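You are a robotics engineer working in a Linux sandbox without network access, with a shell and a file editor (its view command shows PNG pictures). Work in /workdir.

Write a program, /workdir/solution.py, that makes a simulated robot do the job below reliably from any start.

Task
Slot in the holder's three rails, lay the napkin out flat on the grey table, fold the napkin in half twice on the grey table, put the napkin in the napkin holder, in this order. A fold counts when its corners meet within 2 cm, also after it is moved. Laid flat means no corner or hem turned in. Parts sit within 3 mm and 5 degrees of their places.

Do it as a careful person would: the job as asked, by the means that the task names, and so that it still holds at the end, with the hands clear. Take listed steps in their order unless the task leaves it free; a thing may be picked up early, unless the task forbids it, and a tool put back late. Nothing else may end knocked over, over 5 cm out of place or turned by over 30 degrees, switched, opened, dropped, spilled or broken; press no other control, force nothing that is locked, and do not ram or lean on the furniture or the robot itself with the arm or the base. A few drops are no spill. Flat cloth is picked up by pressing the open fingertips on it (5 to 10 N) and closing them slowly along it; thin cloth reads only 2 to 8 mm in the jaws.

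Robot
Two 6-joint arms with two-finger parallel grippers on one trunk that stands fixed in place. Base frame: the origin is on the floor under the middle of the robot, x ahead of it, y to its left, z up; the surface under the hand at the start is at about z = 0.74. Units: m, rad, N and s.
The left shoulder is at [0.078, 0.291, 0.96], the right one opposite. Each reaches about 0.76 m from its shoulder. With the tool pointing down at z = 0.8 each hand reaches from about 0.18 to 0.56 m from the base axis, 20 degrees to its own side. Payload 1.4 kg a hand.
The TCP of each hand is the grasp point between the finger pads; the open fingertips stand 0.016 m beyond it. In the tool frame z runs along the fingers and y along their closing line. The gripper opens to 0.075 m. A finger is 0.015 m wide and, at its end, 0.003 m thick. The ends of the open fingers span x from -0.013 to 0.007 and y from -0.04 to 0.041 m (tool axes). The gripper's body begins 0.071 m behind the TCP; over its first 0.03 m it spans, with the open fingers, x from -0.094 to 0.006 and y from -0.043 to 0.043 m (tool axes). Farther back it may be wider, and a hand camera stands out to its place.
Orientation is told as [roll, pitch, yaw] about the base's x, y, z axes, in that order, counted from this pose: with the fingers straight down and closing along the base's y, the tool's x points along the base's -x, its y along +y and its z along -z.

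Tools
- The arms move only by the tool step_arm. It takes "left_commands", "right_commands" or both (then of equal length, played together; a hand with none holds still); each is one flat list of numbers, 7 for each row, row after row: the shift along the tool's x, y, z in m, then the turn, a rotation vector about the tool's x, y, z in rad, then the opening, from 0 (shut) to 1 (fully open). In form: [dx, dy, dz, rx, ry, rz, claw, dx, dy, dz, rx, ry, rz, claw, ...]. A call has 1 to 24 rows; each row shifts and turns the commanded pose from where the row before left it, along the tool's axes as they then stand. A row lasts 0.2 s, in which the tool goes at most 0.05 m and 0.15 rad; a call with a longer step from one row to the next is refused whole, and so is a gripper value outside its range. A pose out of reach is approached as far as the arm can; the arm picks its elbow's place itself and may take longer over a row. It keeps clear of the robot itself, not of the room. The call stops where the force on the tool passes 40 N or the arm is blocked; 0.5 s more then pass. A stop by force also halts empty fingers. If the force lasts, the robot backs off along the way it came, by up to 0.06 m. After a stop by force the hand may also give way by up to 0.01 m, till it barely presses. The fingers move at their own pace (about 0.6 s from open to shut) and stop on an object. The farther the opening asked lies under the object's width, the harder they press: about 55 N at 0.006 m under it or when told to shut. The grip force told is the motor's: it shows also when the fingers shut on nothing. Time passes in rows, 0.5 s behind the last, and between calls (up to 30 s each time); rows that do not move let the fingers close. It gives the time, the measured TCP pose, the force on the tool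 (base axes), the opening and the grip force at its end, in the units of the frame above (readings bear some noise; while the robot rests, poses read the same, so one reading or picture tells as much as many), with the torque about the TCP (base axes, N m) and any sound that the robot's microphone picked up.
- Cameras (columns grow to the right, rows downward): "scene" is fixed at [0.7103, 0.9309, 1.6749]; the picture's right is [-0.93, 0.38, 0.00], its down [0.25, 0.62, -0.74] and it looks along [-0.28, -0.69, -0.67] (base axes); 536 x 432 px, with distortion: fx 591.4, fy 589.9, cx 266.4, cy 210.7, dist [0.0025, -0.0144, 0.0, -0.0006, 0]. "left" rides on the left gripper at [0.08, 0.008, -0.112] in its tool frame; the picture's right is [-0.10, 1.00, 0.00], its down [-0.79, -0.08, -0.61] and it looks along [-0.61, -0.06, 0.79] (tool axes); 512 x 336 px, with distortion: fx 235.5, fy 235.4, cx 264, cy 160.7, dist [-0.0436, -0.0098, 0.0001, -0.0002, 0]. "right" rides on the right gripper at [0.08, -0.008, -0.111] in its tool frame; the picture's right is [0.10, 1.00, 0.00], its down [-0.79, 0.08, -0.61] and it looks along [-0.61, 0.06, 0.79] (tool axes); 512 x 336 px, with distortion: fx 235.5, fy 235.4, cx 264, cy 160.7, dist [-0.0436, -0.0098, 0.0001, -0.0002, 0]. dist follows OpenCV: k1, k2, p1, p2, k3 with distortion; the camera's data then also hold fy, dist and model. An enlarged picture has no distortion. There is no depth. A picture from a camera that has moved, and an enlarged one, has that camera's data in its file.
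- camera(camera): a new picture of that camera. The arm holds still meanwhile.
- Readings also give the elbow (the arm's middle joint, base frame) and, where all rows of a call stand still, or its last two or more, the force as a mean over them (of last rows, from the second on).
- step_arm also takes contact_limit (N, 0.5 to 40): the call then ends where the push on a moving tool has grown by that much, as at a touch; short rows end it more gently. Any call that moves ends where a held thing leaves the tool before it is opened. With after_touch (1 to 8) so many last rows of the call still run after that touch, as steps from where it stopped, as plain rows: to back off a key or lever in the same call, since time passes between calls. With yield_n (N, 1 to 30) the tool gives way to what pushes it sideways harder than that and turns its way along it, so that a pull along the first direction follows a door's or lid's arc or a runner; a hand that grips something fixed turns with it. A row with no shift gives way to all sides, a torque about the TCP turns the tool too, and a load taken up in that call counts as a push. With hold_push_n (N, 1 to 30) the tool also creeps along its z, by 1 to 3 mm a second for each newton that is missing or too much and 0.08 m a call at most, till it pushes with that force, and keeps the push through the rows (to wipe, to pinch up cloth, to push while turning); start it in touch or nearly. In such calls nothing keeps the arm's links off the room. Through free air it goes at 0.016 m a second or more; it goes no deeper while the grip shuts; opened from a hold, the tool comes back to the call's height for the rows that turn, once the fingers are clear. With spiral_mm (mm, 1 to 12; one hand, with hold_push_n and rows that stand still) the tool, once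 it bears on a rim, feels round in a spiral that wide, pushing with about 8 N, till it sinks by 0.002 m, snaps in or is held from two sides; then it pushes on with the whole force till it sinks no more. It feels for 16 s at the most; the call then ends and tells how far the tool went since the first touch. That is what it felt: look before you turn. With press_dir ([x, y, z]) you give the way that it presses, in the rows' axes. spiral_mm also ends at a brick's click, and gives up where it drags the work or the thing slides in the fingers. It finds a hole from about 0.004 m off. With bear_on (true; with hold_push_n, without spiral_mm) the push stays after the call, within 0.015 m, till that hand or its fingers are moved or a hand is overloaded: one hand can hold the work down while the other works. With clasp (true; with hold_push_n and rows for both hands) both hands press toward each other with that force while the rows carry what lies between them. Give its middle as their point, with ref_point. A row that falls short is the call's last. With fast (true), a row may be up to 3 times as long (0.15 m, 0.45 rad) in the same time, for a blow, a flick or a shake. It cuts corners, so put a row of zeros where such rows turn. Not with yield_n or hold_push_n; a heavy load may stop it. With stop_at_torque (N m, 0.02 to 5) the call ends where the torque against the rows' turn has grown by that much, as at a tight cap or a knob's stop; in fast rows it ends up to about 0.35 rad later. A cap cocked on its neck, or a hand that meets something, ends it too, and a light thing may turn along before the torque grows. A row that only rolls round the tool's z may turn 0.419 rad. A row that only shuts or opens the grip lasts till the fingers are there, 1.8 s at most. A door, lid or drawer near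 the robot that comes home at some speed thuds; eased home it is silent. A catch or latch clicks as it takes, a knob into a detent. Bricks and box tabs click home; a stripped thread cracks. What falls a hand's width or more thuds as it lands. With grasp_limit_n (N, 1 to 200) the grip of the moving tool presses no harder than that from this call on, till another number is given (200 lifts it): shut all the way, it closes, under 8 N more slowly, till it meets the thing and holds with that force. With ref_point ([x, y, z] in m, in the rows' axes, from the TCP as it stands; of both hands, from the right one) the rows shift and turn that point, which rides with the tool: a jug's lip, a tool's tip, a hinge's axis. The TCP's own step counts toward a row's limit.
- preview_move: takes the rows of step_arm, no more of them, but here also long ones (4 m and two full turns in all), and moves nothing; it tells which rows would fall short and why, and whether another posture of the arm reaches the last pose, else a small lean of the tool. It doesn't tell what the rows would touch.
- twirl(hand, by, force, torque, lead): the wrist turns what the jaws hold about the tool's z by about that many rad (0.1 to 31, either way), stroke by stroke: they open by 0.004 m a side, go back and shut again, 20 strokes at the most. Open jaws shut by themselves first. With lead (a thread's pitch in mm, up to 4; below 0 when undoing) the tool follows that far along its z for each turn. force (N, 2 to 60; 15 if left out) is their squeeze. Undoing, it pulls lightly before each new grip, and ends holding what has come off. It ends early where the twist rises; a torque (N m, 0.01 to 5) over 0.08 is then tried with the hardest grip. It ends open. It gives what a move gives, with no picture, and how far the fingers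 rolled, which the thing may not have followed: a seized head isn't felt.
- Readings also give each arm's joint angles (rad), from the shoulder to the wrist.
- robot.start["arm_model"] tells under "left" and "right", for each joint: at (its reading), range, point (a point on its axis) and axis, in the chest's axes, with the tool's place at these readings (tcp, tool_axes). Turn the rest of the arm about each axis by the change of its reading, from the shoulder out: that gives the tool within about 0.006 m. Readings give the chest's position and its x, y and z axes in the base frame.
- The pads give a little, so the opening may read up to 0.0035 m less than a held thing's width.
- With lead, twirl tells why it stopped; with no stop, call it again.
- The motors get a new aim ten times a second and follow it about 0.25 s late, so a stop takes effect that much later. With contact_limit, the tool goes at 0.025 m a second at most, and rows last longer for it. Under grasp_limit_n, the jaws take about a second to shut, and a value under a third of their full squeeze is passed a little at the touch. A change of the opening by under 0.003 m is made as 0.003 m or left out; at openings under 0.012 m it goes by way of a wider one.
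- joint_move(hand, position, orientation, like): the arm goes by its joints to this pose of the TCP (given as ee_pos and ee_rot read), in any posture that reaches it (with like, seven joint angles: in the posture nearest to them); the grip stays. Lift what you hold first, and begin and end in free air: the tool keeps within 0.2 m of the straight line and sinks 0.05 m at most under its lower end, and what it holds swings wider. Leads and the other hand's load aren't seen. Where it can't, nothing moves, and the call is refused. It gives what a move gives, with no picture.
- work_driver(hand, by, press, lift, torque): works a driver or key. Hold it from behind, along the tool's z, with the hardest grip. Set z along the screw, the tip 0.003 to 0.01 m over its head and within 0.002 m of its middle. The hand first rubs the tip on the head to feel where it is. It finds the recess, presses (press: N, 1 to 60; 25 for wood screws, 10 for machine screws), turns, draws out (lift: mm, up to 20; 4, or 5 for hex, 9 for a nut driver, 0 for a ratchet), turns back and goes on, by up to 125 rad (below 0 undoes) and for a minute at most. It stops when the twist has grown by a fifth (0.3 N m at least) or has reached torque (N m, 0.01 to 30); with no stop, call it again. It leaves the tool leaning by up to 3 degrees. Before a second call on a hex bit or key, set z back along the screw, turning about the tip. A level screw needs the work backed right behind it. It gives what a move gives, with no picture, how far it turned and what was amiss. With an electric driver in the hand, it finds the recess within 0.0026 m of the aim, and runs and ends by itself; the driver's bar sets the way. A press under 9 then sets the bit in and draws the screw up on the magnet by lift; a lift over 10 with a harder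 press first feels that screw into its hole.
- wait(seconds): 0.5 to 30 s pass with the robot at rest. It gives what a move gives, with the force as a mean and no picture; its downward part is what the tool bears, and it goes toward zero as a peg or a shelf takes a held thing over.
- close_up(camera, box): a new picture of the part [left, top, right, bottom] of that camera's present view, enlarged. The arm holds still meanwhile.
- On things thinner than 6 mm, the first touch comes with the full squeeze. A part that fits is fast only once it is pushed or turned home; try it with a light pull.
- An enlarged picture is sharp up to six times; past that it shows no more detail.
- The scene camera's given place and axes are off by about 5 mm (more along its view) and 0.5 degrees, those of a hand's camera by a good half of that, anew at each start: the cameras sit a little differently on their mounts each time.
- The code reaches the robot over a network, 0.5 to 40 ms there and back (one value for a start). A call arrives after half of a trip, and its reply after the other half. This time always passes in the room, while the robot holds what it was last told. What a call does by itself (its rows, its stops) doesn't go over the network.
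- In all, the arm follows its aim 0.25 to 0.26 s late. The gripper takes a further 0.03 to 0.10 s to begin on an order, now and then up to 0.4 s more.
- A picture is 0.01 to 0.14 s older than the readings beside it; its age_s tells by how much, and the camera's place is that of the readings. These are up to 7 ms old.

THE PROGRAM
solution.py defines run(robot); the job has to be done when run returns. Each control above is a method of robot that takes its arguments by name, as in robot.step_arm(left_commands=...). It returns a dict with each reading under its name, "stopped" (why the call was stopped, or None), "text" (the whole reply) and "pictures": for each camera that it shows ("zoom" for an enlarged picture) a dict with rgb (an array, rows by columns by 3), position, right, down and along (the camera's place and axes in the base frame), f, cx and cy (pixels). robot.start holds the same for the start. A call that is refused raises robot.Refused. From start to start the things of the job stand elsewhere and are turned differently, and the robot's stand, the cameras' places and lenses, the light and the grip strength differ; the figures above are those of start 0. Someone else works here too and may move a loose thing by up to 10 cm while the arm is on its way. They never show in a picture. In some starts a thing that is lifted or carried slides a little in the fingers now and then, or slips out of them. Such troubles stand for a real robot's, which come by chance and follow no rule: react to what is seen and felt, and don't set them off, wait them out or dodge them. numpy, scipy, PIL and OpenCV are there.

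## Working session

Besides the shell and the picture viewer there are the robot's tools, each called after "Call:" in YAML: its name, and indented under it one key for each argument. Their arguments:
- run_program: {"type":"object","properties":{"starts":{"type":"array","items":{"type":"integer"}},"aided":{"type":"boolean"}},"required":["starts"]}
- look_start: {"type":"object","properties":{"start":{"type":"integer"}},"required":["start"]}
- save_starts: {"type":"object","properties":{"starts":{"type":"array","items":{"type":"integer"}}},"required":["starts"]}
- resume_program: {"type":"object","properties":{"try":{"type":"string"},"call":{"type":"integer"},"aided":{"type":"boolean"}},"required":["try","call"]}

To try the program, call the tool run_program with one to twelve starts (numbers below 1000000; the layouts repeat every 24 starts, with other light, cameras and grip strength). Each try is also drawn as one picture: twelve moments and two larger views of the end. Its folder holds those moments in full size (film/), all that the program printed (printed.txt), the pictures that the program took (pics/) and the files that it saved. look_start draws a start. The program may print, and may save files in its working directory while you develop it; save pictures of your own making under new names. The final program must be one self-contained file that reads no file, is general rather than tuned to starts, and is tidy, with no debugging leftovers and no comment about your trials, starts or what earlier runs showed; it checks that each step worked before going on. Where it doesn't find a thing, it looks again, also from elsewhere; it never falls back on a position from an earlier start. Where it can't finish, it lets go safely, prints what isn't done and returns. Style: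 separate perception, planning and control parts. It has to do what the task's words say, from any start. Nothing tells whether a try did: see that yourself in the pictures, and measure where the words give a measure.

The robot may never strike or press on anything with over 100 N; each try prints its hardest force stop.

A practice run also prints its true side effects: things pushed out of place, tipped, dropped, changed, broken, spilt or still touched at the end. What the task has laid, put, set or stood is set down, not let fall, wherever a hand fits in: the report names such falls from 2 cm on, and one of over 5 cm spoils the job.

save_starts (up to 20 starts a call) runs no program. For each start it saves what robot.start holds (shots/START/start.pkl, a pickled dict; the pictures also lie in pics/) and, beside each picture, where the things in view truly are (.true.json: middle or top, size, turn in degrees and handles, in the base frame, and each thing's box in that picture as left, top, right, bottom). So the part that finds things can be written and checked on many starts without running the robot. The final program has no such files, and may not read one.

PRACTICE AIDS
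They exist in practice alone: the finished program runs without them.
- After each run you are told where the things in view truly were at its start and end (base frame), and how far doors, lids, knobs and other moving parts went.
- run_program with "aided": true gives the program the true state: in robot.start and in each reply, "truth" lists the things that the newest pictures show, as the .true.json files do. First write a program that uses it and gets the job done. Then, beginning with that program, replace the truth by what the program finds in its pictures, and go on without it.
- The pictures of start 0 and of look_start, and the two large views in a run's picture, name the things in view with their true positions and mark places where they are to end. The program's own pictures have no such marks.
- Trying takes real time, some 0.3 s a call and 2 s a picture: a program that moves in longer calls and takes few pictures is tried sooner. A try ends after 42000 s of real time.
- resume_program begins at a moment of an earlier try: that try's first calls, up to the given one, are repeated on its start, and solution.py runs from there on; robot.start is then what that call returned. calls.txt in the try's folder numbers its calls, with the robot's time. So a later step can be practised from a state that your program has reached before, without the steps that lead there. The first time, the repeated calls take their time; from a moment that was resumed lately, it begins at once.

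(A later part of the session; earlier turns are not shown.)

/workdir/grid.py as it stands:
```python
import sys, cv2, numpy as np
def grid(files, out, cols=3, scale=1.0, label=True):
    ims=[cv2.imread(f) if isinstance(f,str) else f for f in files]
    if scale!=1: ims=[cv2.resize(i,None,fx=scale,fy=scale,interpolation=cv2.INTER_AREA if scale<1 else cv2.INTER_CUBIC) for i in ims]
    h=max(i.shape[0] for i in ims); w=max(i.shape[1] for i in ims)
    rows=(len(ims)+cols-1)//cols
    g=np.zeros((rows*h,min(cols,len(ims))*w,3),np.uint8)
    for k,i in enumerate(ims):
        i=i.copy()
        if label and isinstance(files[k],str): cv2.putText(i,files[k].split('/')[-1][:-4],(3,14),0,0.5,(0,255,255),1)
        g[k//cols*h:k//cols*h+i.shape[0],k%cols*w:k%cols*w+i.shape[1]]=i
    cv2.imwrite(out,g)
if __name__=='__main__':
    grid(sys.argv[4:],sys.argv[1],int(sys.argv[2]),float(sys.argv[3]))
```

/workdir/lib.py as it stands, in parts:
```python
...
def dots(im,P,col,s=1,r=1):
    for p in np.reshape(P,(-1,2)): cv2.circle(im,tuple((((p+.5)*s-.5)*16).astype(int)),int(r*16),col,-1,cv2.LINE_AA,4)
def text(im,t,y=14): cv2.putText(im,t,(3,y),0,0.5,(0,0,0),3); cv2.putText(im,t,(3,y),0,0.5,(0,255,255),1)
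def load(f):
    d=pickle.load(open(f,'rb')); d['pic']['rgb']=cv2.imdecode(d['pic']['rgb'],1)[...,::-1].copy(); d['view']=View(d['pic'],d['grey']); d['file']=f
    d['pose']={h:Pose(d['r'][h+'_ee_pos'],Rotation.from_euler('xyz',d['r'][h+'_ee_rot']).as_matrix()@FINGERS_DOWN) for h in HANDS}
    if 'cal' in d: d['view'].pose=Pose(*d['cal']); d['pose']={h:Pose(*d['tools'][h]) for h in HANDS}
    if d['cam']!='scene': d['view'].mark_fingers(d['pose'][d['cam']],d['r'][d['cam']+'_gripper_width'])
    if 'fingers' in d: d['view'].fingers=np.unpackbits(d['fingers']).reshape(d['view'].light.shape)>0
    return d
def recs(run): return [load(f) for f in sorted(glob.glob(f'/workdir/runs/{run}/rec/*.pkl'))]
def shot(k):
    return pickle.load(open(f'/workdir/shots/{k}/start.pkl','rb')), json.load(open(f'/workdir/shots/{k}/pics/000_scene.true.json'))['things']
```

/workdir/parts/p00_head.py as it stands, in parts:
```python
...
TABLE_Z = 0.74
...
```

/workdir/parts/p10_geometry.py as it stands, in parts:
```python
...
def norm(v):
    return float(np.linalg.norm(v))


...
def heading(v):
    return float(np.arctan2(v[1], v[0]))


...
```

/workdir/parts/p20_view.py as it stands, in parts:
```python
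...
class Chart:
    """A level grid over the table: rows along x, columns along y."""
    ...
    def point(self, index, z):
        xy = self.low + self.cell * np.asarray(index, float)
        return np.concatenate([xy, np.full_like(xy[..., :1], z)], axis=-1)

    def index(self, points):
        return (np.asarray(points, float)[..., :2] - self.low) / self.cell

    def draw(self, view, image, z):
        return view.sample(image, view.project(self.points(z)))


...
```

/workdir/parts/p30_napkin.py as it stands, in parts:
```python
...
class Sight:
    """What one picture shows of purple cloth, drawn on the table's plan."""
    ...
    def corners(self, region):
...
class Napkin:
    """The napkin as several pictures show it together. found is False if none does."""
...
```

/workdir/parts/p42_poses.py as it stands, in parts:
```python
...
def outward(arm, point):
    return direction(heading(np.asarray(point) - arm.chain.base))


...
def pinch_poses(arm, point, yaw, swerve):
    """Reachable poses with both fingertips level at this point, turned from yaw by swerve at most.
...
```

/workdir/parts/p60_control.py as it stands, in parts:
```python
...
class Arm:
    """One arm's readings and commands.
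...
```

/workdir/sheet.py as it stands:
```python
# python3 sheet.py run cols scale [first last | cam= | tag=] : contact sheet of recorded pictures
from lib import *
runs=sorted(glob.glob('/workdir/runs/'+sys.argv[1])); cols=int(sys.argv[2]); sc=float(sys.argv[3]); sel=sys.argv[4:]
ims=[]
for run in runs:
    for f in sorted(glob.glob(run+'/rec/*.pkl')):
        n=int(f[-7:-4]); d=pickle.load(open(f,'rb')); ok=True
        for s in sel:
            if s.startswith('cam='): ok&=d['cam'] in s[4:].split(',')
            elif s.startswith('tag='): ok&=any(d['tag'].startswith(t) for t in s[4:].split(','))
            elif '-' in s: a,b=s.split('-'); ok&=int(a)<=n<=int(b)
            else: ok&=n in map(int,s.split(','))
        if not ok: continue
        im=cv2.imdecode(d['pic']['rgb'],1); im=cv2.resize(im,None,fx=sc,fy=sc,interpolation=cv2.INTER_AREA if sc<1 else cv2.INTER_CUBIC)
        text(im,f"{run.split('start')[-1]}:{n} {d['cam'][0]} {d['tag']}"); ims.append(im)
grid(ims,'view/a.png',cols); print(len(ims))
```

```bash
cd /workdir; cat expc.py; cat runs/011_start24/log.txt | cut -c1-220 | head -90; python3 -c "
import pickle
s=pickle.load(open('runs/011_start24/start.pkl','rb'))
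for t in s['truth']: print(t)
"
```

```text
def tip_pose(tip, axes): return Pose(np.asarray(tip,float) - axes @ FINGERTIP, axes)
def held(arm, tip, yaw, least=0.0):
    out = direction(heading(np.asarray(tip) - arm.chain.base))
    for lean in np.arange(least, 1.3, 0.08):
        if arm.chain.reaches(tip_pose(tip, tool_axes(yaw, out[:2]*lean)).shifted(0.008*UP+0.005*out)): break
    return tip_pose(tip, tool_axes(yaw, out[:2]*lean))
def pinch_pose(arm, point, yaw):
    best=None
    for cost,d,lean in sorted((abs(d)+abs(l)*.8,d,l) for d in np.arange(-1.6,1.61,.1) for l in np.arange(0,.65,.1)):
        P=tip_pose(point, tool_axes(yaw+d, direction(yaw+d)[:2]*lean))
        if arm.chain.reaches(P) and arm.chain.reaches(P.shifted(.06*UP)): return P, yaw+d
def napkin(rig,tag,cams=('scene',)):
    DEV['tag']=tag
    for c in cams: rig.look(c)
    n=truth('napkin')
    if n: log(tag,'NAPKIN',n[0]['own_corners'],n[0]['lies_open'],n[0]['top_z']); return np.array(n[0]['own_corners']),np.array(n[0]['centre'])
def press(rig, poses, force=8):
    rig.move({a:Way(P.shifted(-0.008*UP)) for a,P in poses.items()},speed=.012)
    for a in poses: a.stay()
    rig.move({a:Way(push=-force*UP) for a in poses})
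def pinch(rig, poses, opening, force=8, tag='pinch'):
    rig.move({a:Way(P.shifted(0.02*UP),opening) for a,P in poses.items()},speed=.025,settle=.002)
    DEV['tag']=tag+'-hover'
    for a in poses: rig.look(a.name)
    press(rig,poses,force)
    DEV['tag']=tag+'-press'
    for a in poses: rig.look(a.name)
    rig.move({a:Way(opening=0,push=-force*UP) for a in poses},{a:Way(push=-force*UP) for a in poses},{a:Way(push=-force*UP) for a in poses},speed=.006)
    DEV['tag']=tag+'-shut'
    for a in poses: rig.look(a.name)
def park(rig,arms,first=None):
    rig.move({a:Way(a.goal.shifted(UP*max(0,.88-a.goal.p[2]))) for a in arms},{a:Way(held(a,[0.30,a.side*.3-.1,.95],-a.side*.5),swing=True) for a in arms})
    t=2.9 real=3 l n=11 tip=[289.4 420.5 941. ] miss=[ 0.6 -0.5 -1. ] rot=[-0.2  0.3 -0.1] lag=[ -8. -20.  12. -14. -16. -17.] F=[4.9, 1.1, 1.5] w=0.0749 gf=0.1 
    t=2.9 real=3 r n=11 tip=[ 289.7 -421.4  940.9] miss=[ 0.3  1.4 -0.9] rot=[0.3 0.1 0.3] lag=[ -7. -24.  16. -16. -15. -20.] F=[4.7, -0.5, 1.7] w=0.0749 gf=0.0 
  pic 0 scene cal
  pic 1 left cal
  pic 2 right cal
  cal chi 0.0 err [0. 0. 0.]
  cal chi 0.0 err [0. 0. 0.]
    t=7.9 real=12 r n=19 tip=[401.1 127.  974.7] miss=[ 0.4 -5.3 -3.1] rot=[-0.6  0.4 -0.2] lag=[  3.  10.  12. -19.  14.  15.] F=[-7.0, -9.2, -3.8] w=0.0749 gf=0.0 
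  pic 3 right cal
  holder right score 0.49 agree 271
  cal chi 3.2 err [-10.   16.3  -4.1 -21.2 -44.9  11.2]
    t=11.1 real=17 r n=11 tip=[444.5 167.8 934.9] miss=[-0.7  0.1 -4.3] rot=[-0.4  0.3 -0.1] lag=[ -8.  29. -17. -11. -12.  20.] F=[-3.9, -3.5, -0.1] w=0.0749 gf=0.1 
  pic 4 right cal
  holder right score 0.49 agree 203
  cal chi 0.9 err [-4.3  2.2 -3.4 -2.9 -5.9 -3.7]
    t=13.2 real=21 r n=7 tip=[444.6 158.7 925. ] miss=[-0.9 -1.8 -4.6] rot=[-0.4  0.4  0.3] lag=[  8.  17.   7.   6.  11. -23.] F=[-5.4, -5.6, -2.0] w=0.0749 gf=0.0 
  pic 5 right cal
  holder right score 0.51 agree 229
  cal chi 0.8 err [-0.4 -1.9 -3.9  1.3 -6.5  0.7]
    t=16.1 real=25 r n=11 tip=[450.9 142.7 909.9] miss=[1.4 0.2 6.3] rot=[ 0.3 -0.6  0.3] lag=[  9. -35.  10. -14.  16. -25.] F=[9.3, 9.2, 1.8] w=0.0749 gf=0.0 
  pic 6 right cal
  holder right score 0.54 agree 239
  cal chi 0.8 err [ 2.1 -0.4 -0.7 -0.5 -4.1  2. ]
    t=18.0 real=28 r n=6 tip=[464.6 133.7 943.6] miss=[0.1 0.  3.6] rot=[ 0.  -0.4  0.4] lag=[ 10. -32. -15.  16.  16. -26.] F=[0.8, -1.0, -3.8] w=0.0749 gf=0.1 
  pic 7 right cal
  holder right score 0.43 agree 186
  cal chi 0.7 err [-2.3  1.9 -1.3 -0.3 -9.1 -1.5]
  cal chi 0.7 err [ 788.6  419.  -877.8 -323.2]
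    t=22.5 real=32 r n=19 tip=[ 289.5 -419.2  941.4] miss=[ 0.5 -0.8 -1.4] rot=[-0.1 -0.   0.1] lag=[-10. -25.  18.   6. -13.  16.] F=[4.7, -1.8, 0.9] w=0.0749 gf=0.1 
    t=24.6 real=36 l n=8 tip=[481.2 247.5 957.3] miss=[ 2.6  4.2 -1. ] rot=[ 0.7 -0.2  0.1] lag=[  5.  26. -19.  10.   9.  13.] F=[-9.4, 1.6, -4.0] w=0.0749 gf=0.0 
  pic 8 left cal
  holder left score 0.53 agree 206
  cal chi 0.9 err [-2.2 -8.2  1.6  9.5 11.4 28.1]
    t=27.8 real=40 l n=12 tip=[530.1 240.2 925.8] miss=[ 0.1 -0.1 -1.3] rot=[ 0.1  0.1 -0. ] lag=[ -9.  24. -15.  13. -14.  18.] F=[-7.6, 0.8, -3.0] w=0.0749 gf=0.0 
  pic 9 left cal
  holder left score 0.50 agree 180
  cal chi 3.1 err [ 11.2 -11.9  -1.6  25.1  15.5  10.3]
    t=29.9 real=44 l n=7 tip=[537.2 256.  869.8] miss=[-0.7 -1.  -0.5] rot=[-0.   0.3 -0.4] lag=[ -8.  25.   8.  -9. -16. -22.] F=[-1.6, -0.3, 2.0] w=0.0749 gf=0.1 
  pic 10 left cal
  holder left score 0.46 agree 159
  cal chi 0.7 err [ 2.3 -2.2  1.6  7.5  7.2  5.6]
    t=33.3 real=48 l n=13 tip=[526.7 248.2 864.5] miss=[0.9 0.6 4. ] rot=[ 0.  -0.3  0.1] lag=[  9. -30.   5.  -8.  16. -17.] F=[7.0, -0.1, 1.1] w=0.0749 gf=0.1 
  pic 11 left cal
  holder left score 0.43 agree 140
  cal chi 1.9 err [ 2.9 -0.8  2.1 13.4  6.4  4.4]
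    t=35.4 real=52 l n=7 tip=[514.  266.6 919.7] miss=[2.5 0.9 2.8] rot=[-0.1 -0.5 -0.1] lag=[  7. -26.   3.  15.   7. -23.] F=[9.4, -2.2, 1.7] w=0.0749 gf=0.0 
  pic 12 left cal
  holder left score 0.38 agree 164
  cal chi 0.2 err [ 1.7 -1.5  0.9  7.   5.5 -0.3]
  cal chi 0.7 err [  819.6  -676.  -1064.3  -644.1]
CAL [540. 257.  17.   2.   4.  -4.  10.  14.  29.   3.  -1.  -2.   1.   2.   0.  13.   7.   1. -17.  32. -40.   2.  -2.  -1.   1.   0.   0.]
true holder [[0.54, 0.255, 0.748]]
  pic 13 scene survey
    t=39.2 real=58 l n=15 tip=[423.5  22.3 963.7] miss=[ 1.3  0.2 -3. ] rot=[ 0.   0.4 -0.1] lag=[  6.  20. -18.  14. -20.  13.] F=[-6.7, 6.4, -4.1] w=0.0749 gf=0.1 
    t=39.2 real=58 r n=15 tip=[ 437.1 -310.8  956.5] miss=[ 0.2 -1.2  0.2] rot=[-0.3 -0.3  0.3] lag=[  9.  15.  -7.   7. -11. -25.] F=[-4.7, -0.6, -2.1] w=0.0749 gf=0.0 
  pic 14 left survey
  pic 15 right survey
[ 0.5406 -0.206   0.741 ] 94.47208889349547 [0.3903 1.8322 0.564  0.883 ]
[ 0.4295 -0.0346  0.741 ] 86.08856741039023 [-0.3413  1.0434  1.4759  2.5698]
[ 0.4217 -0.2722  0.741 ] 58.30439659705855 [-2.766   0.556   2.0795  1.2929]
[ 0.5453 -0.2368  0.741 ] 73.94752770996419 [-1.4008  2.3383  2.5843  1.1304]
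[ 0.3354 -0.1194  0.741 ] 126.98505226032887 [3.2276 0.8641 0.5754 2.1731]
[ 0.4533 -0.0067  0.741 ] 115.25407685764317 [2.2038 0.9242 0.7519 3.2761]
[ 0.5535 -0.1183  0.741 ] 58.35177626117431 [-2.7618  0.8398  1.1473  2.7212]
[ 0.405  -0.0839  0.741 ] 143.2445875571834 [4.6465 0.3731 0.4829 1.4473]
[ 0.4537 -0.2945  0.741 ] 137.92380233668663 [4.1821 1.3069 0.9003 2.1773]
[ 0.3489 -0.2443  0.741 ] 144.44543061432822 [4.7513 0.4119 0.4834 2.0434]
[ 0.5305 -0.1581  0.741 ] 138.51874847569655 [4.2341 0.4922 0.2016 3.615 ]
[ 0.5307 -0.0555  0.741 ] 53.340190672652724 [-3.1992  1.2097  3.2492  3.3094]
[ 0.4977 -0.0111  0.741 ] 145.3796957723493 [4.8328 1.3974 1.8806 2.5191]
    t=43.0 real=65 r n=15 tip=[ 289.  -419.7  941.1] miss=[ 1.  -0.3 -1.1] rot=[ 0.1  0.4 -0.2] lag=[ -9. -15.   8. -13.  17.  23.] F=[4.2, -2.1, 1.1] w=0.0749 gf=0.1 
    t=45.6 real=67 l n=10 tip=[302.9 268.5 942.7] miss=[ 0.4 -0.3 -2.9] rot=[0.3 0.5 0.1] lag=[ -8. -13.  14. -18.  17. -14.] F=[4.6, -2.1, 2.1] w=0.0749 gf=0.1 
  pic 16 left rails
    t=49.2 real=73 l n=15 tip=[293.1 246.9 937.3] miss=[ 3.  -0.6  2. ] rot=[ 0.1 -0.7 -0.1] lag=[ -7.  19. -22.  11. -11.  19.] F=[-4.5, 1.0, -1.8] w=0.0749 gf=0.1 
  pic 17 left rails
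{'name': 'rhinestone rail', 'centre': [0.286, 0.281, 0.752], 'size': [0.208, 0.012, 0.024], 'yaw': -99.0, 'tilt': 0, 'foot_top_z': [0.74, 0.764]}
{'name': 'rhinestone rail', 'centre': [0.338, 0.253, 0.752], 'size': [0.208, 0.012, 0.024], 'yaw': 87.0, 'tilt': 0, 'foot_top_z': [0.74, 0.764]}
{'name': 'rhinestone rail', 'centre': [0.372, 0.257, 0.752], 'size': [0.208, 0.012, 0.024], 'yaw': -89.0, 'tilt': 0, 'foot_top_z': [0.74, 0.764]}
{'name': 'napkin', 'centre': [0.458, -0.135, 0.755], 'corners': [[0.316, -0.134, 0.741], [0.438, -0.277, 0.743], [0.541, -0.25, 0.748], [0.502, -0.035, 0.764]], 'top_z': 0.79, 'own_corners': [[0.472, -0.083, 0.741], [0.554, -0.101, 0.756], [0.523, -0.224, 0.741], [0.333, -0.131, 0.741]], 'lies_open': 0.37}
{'name': 'grey table', 'top': [0.595, -0.02, 0.74], 'size': [2.41, 0.69], 'yaw': -90.0}
{'name': 'napkin holder', 'top': [0.54, 0.255, 0.748], 'size': [0.208, 0.208], 'yaw': -90.0}
{'name': 'napkin holder', 'centre': [0.54, 0.255, 0.766], 'size': [0.254, 0.254, 0.052], 'yaw': -90.0, 'tilt': 0, 'foot_top_z': [0.74, 0.792]}
{'name': 'little drawer', 'centre': [0.344, 0.505, 0.755], 'size': [0.088, 0.115, 0.031], 'yaw': -90.0, 'tilt': 0, 'foot_top_z': [0.74, 0.771]}
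{'name': 'little drawer', 'centre': [0.499, 0.465, 0.755], 'size': [0.088, 0.115, 0.031], 'yaw': -90.0, 'tilt': 0, 'foot_top_z': [0.74, 0.771]}
```

```bash
cd /workdir; python3 sheet.py '011_start*' 6 0.6 tag=survey cam=left,right; grep -h -A12 "true holder" runs/011_start3[01]/log.txt | cut -c1-200 | head -5
```

```text
24
true holder [[0.49, 0.105, 0.748]]
  pic 13 scene survey
    t=38.4 real=60 l n=15 tip=[382.8 -49.4 969.5] miss=[-0.1  4.  -0.8] rot=[ 0.3 -0.1 -0.1] lag=[  6. -44.  19. -28. -13.  11.] F=[1.8, -2.6, -0.4] w=0.075 gf=0.1 
    t=38.4 real=60 r n=15 tip=[ 407.1 -405.8  959.1] miss=[ 1.  -1.4  1.3] rot=[-0.1 -0.2  0.2] lag=[  7.  22. -21.  16. -14. -25.] F=[-6.7, 1.6, -3.9] w=0.075 gf=0.0 
  pic 14 left survey
```

View /workdir/view/a.png

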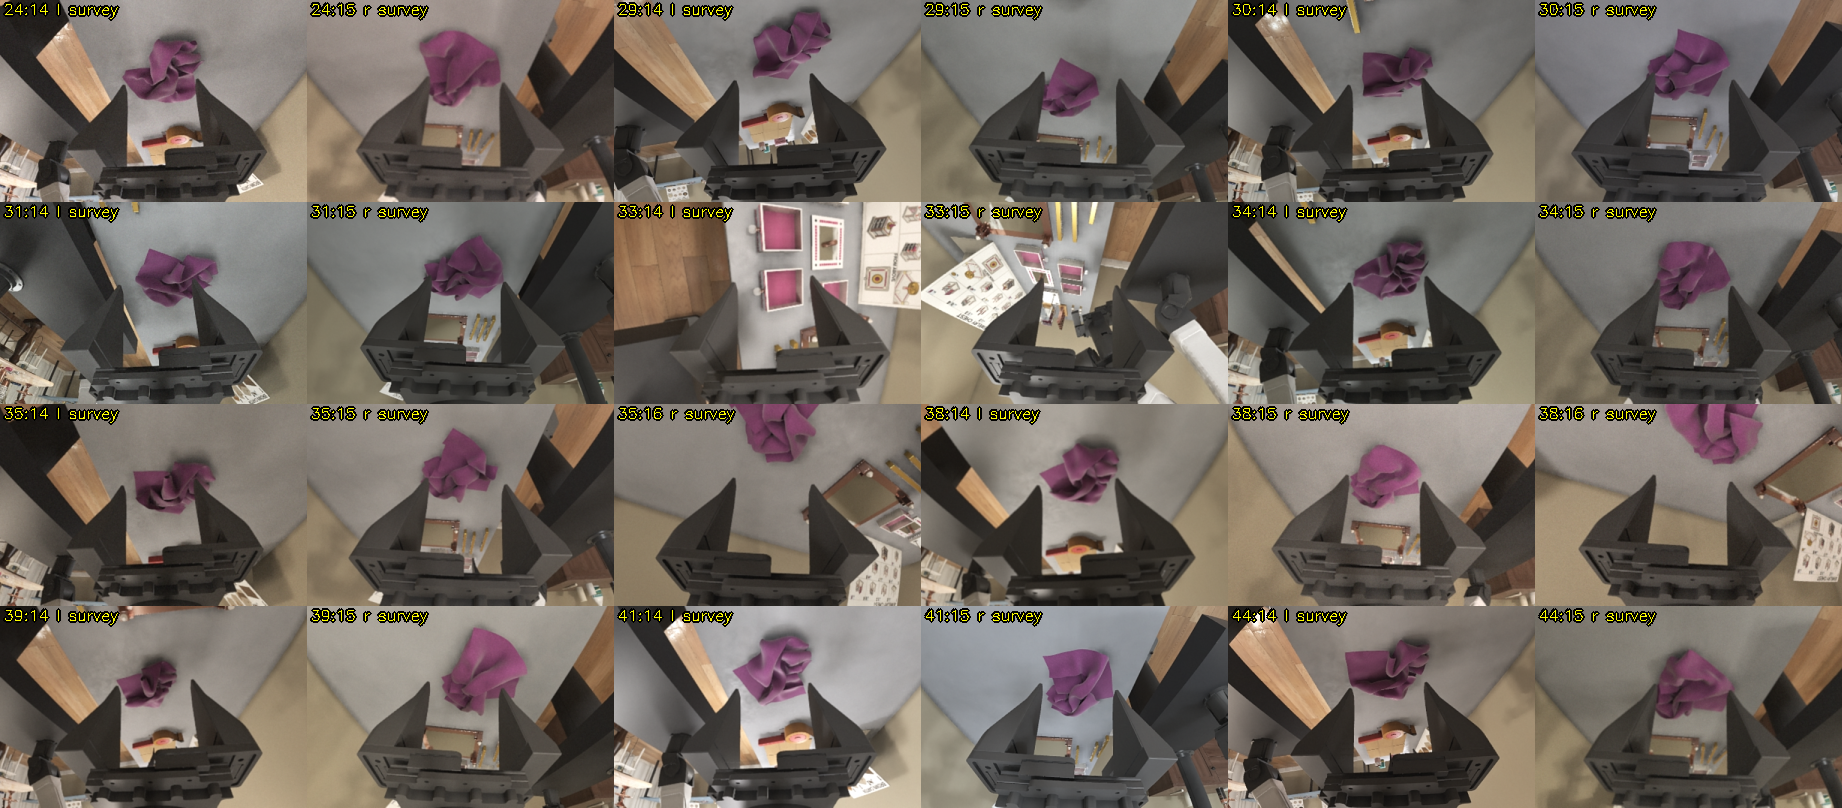

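```bash
cd /workdir; cat > an12.py <<'E'
from lib import *
ims=[]
for run in sorted(glob.glob('runs/011_start*')):
    R=[d for d in recs(run[5:]) if d['tag']=='survey' and d['cam']!='scene']
    st=pickle.load(open(run+'/start.pkl','rb'))
    if not R or '33' in run: continue
    T=[t for d in R for t in (d['truth'] or []) if t['name']=='napkin'][0]; oc=np.array(T['own_corners'])
    n=Napkin([Sight(d['view']) for d in R])
    print(run[-2:], 'z',oc[:,2])
    for k,c in enumerate(n.corners[:6]):
        d=np.linalg.norm(oc[:,:2]-c.point[:2],axis=1); i=d.argmin()
        if d[i]<.02 or k<2: print('   rank',k,'flaw %.1f'%c.flaw,c.flaws.round(1),'own',i if d[i]<.02 else '-',((c.point-oc[i])*1000).round(0)[:2] if d[i]<.02 else '')
    ch=Chart(n.centre-.17,n.centre+.17,.001)
    for d in R[:2]:
        v=d['view']; im=np.dstack([ch.draw(v,v.rgb[...,k].astype(np.float32),TABLE_Z+.001) for k in (2,1,0)]).astype(np.uint8).copy()
        for p in oc: dots(im,ch.index(p)[::-1],(0,255,0) if p[2]<.744 else (0,128,255),1,2.5)
        for k,c in enumerate(n.corners[:4]): cv2.putText(im,str(k),tuple(ch.index(c.point)[::-1].astype(int)),0,.5,(255,255,0),1)
        text(im,run[-2:]); ims.append(im)
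grid(ims,'view/a.png',6)
E
python3 an12.py
```

```text
24 z [0.741 0.756 0.741 0.741]
   rank 0 flaw 2.1 [0.4 1.8 0.6 0.9] own - 
   rank 1 flaw 3.2 [-0.3  1.   1.5  2.6] own - 
   rank 4 flaw 4.0 [3.2 0.9 0.6 2.2] own 3 [ 2. 12.]
29 z [0.741 0.743 0.741 0.741]
   rank 0 flaw 0.8 [-0.3  0.3  0.4  0.5] own 2 [ 3. -3.]
   rank 1 flaw 1.6 [0.4 0.5 1.  1.1] own - 
30 z [0.741 0.741 0.741 0.742]
   rank 0 flaw 0.8 [-0.4  0.4  0.3  0.4] own 2 [-3. -6.]
   rank 1 flaw 1.5 [0.4 0.5 1.  1. ] own 3 [ 1. -8.]
31 z [0.741 0.754 0.746 0.741]
   rank 0 flaw 0.9 [0.2 0.3 0.7 0.6] own 3 [17. -5.]
   rank 1 flaw 1.1 [0.6 0.2 0.5 0.8] own - 
   rank 3 flaw 2.0 [0.8 0.4 0.8 1.6] own 1 [-18.   6.]
34 z [0.741 0.751 0.751 0.741]
   rank 0 flaw 2.3 [-0.2  0.9  0.1  2.2] own - 
   rank 1 flaw 2.7 [1.4 1.1 0.6 2. ] own - 
35 z [0.741 0.742 0.742 0.741]
   rank 0 flaw 0.9 [0.5 0.2 0.5 0.4] own - 
   rank 1 flaw 1.1 [-0.2  0.4  1.   0.3] own 3 [ 8. -2.]
38 z [0.741 0.741 0.743 0.741]
   rank 0 flaw 1.0 [-0.   0.2  0.9  0.3] own 3 [12. -2.]
   rank 1 flaw 2.1 [-0.3  1.9  0.3  0.8] own - 
39 z [0.741 0.741 0.741 0.741]
   rank 0 flaw 1.0 [0.6 0.4 0.6 0.4] own - 
   rank 1 flaw 2.1 [0.8 1.2 0.4 1.4] own - 
   rank 5 flaw 3.1 [2.3 1.3 0.4 1.6] own 1 [ 3. 10.]
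41 z [0.741 0.742 0.741 0.741]
   rank 0 flaw 1.0 [-0.5  0.4  0.6  0.4] own 2 [-3. -5.]
   rank 1 flaw 1.1 [0.1 0.3 0.9 0.4] own 3 [ 5. -2.]
44 z [0.741 0.741 0.741 0.741]
   rank 0 flaw 1.2 [0.6 0.3 0.8 0.6] own 3 [-1. -5.]
   rank 1 flaw 1.8 [0.2 0.5 0.9 1.5] own 2 [ -7. -18.]
   rank 5 flaw 3.4 [-0.5  1.1  2.1  2.4] own 1 [-5.  7.]
```

View /workdir/view/a.png

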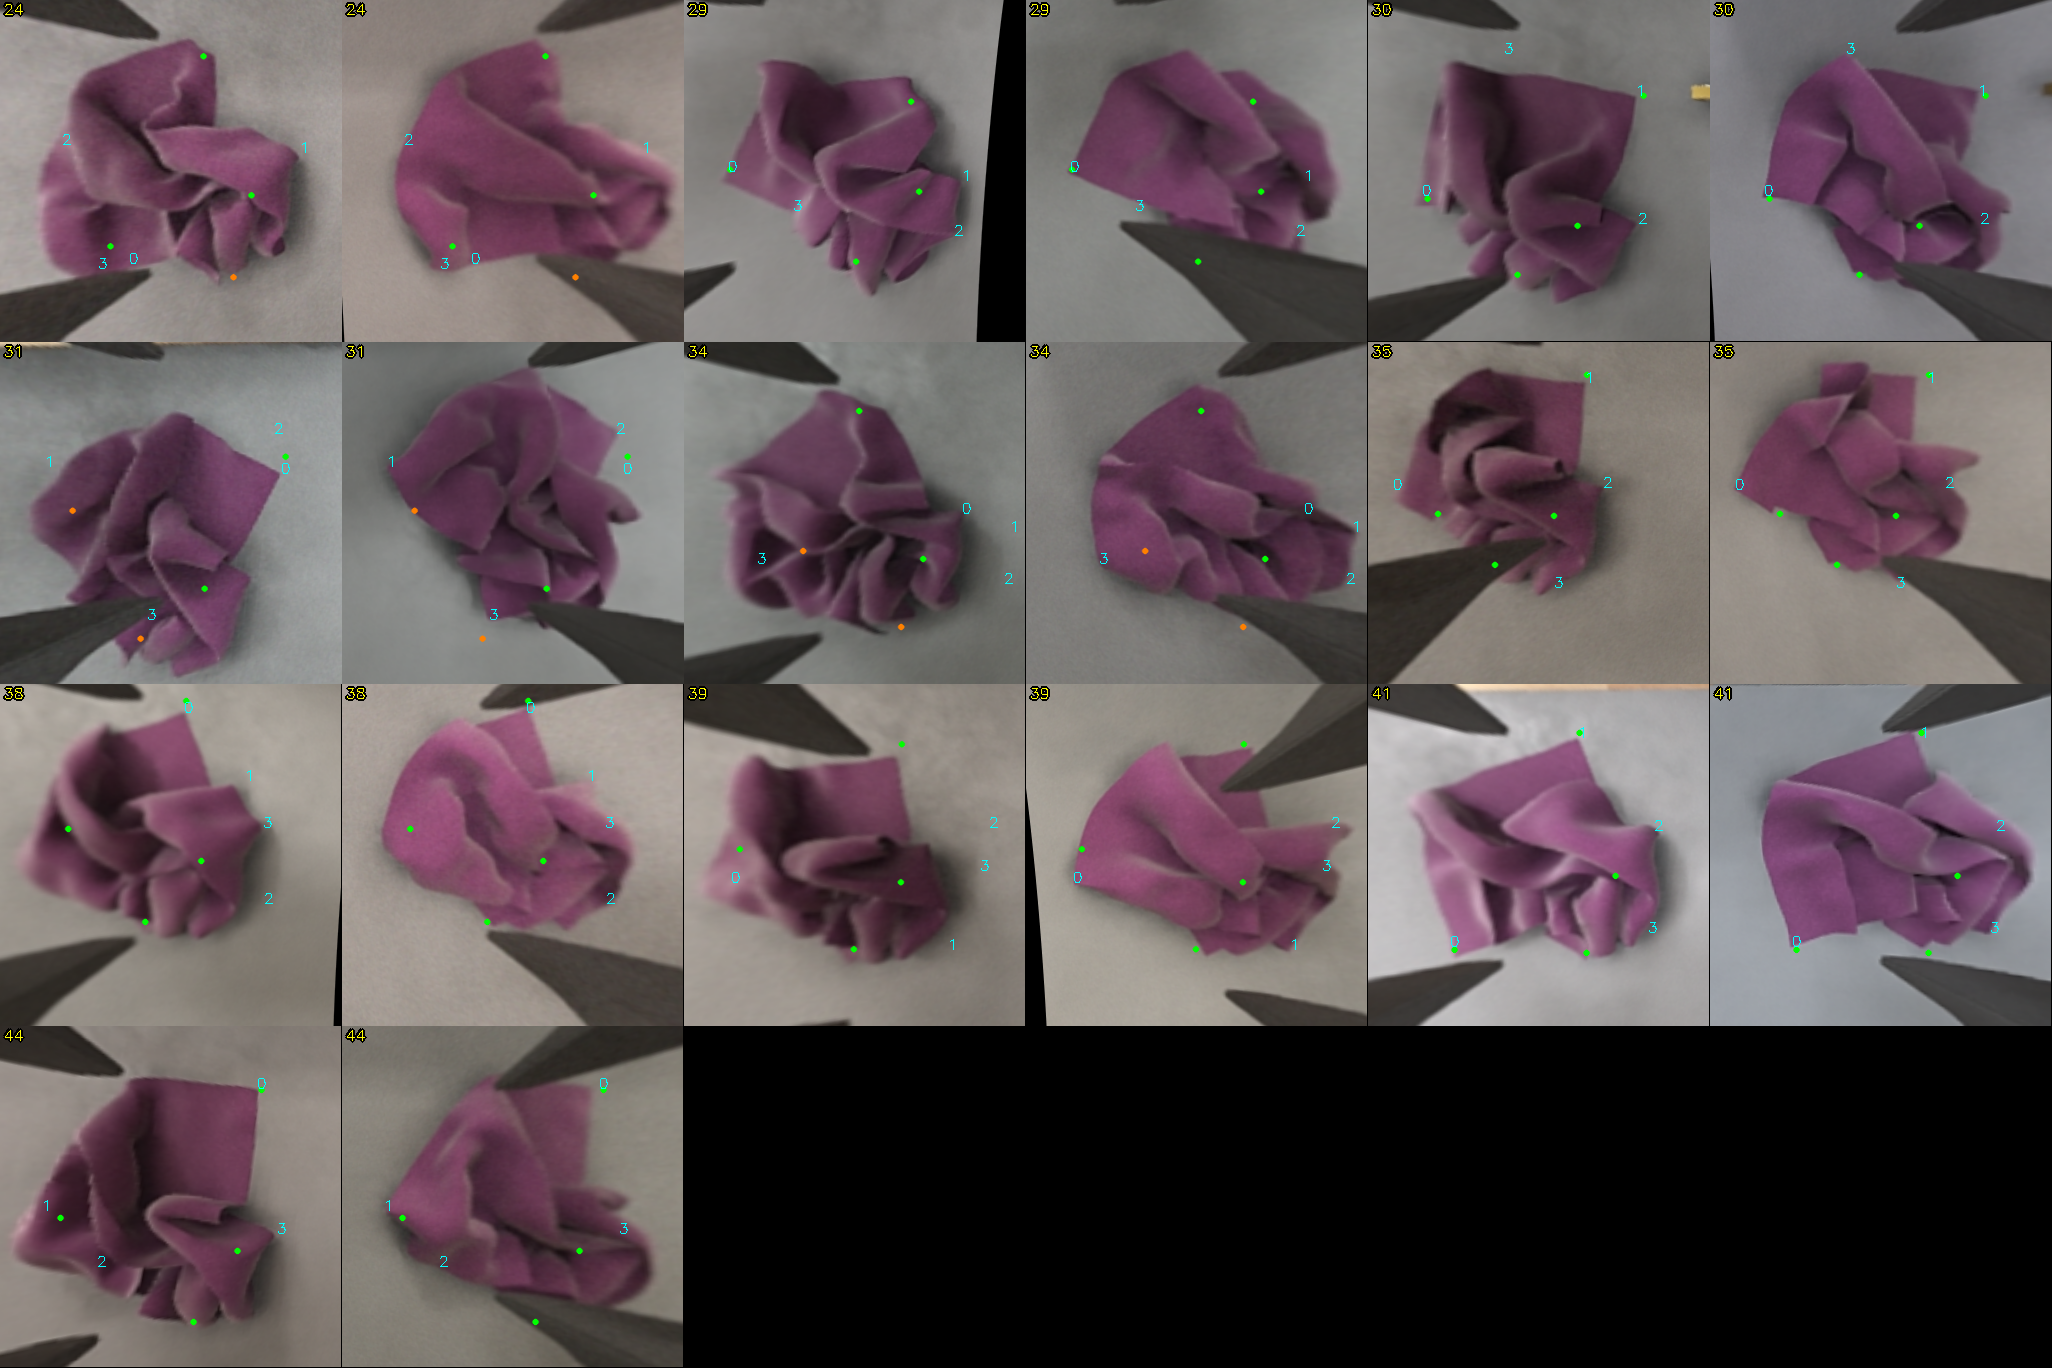

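```bash
cd /workdir; head -8 runs/011_start24/calls.txt | cut -c1-200; tail -3 runs/011_start24/calls.txt | cut -c1-200; ls runs/011_start24; cat > t1.py <<'E'
from lib import *
H=[]
for k in range(24):
    s,T=shot(k); h=[t['top'] for t in T if t['name']=='napkin holder' and 'top' in t]
    if h: H.append((k,h[0][0],h[0][1]))
print(H)
s,T=shot(0)
L=Arm('left',s); R=Arm('right',s)
for arm,ys in ((L,np.arange(.15,-.31,-.05)),(R,np.arange(.15,-.46,-.1))):
  for y in ys:
    row=''
    for x in np.arange(.22,.7,.03):
        p=np.array([x,y,TABLE_Z]); g=next(pinch_poses(arm,p,heading(outward(arm,p)),0.0),None)
        row+=' %4s'%('-' if g is None else '%.0f'%np.degrees(g[1]/1.5))
    print(arm.name[0],'%5.2f'%y,row)
print('       ',''.join(' %4.2f'%x for x in np.arange(.22,.7,.03)))
E
python3 t1.py
```

```text
1 2.9 s step_arm
2 3.0 s camera
3 3.1 s camera
4 3.3 s camera
5 7.9 s step_arm
6 7.9 s camera
7 11.1 s step_arm
8 11.1 s camera
32 45.6 s camera
33 49.2 s step_arm
34 49.3 s camera
calls.txt
film
film.png
log.txt
pics
printed.txt
rec
solution.py
start.pkl
[(0, 0.54, 0.255), (1, 0.54, 0.305), (2, 0.54, 0.205), (3, 0.49, 0.305), (4, 0.54, 0.205), (5, 0.54, 0.205), (6, 0.49, 0.105), (7, 0.44, 0.205), (8, 0.49, 0.155), (9, 0.54, 0.205), (10, 0.44, 0.155), (11, 0.54, 0.255), (12, 0.54, 0.255), (13, 0.49, 0.155), (14, 0.49, 0.305), (15, 0.54, 0.155), (16, 0.49, 0.205), (17, 0.49, 0.255), (18, 0.54, 0.205), (19, 0.49, 0.205), (20, 0.54, 0.205), (21, 0.54, 0.155), (22, 0.49, 0.205), (23, 0.49, 0.155)]
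l  0.15     0    0    0    0    0    0    0    0    0    0    6   13   19   25   32    -
l  0.10     0    0    0    0    0    0    0    0    0    0    6   13   19   25   32    -
l  0.05     0    0    0    0    0    0    0    0    0    6   13   19   25   32    -    -
l -0.00     0    0    0    0    0    0    0    6    6   13   19   25   32    -    -    -
l -0.05     0    0    0    0    0    0    6   13   13   19   25   32    -    -    -    -
l -0.10     0    0    0    0    6   13   13   19   25   25   32    -    -    -    -    -
l -0.15     6    6    6   13   13   19   25   25   32    -    -    -    -    -    -    -
l -0.20    13   19   19   19   25   25   32    -    -    -    -    -    -    -    -    -
l -0.25    25   25   32   32   32    -    -    -    -    -    -    -    -    -    -    -
l -0.30     -    -    -    -    -    -    -    -    -    -    -    -    -    -    -    -
r  0.15     6    6    6   13   13   19   25   25   32    -    -    -    -    -    -    -
r  0.05     0    0    0    0    0    0    6   13   13   19   25   32    -    -    -    -
r -0.05     0    0    0    0    0    0    0    0    0    6   13   19   25   32    -    -
r -0.15     0    0    0    0    0    0    0    0    0    0    6   13   19   25   32    -
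r -0.25     0    0    0    0    0    0    0    0    0    0    0    6   13   19   25   32
r -0.35     0    0    0    0    0    0    0    0    0    0    0    6   13   19   25   32
r -0.45     0    0    0    0    0    0    0    0    0    0    6   13   19   25   32    -
         0.22 0.25 0.28 0.31 0.34 0.37 0.40 0.43 0.46 0.49 0.52 0.55 0.58 0.61 0.64 0.67
```

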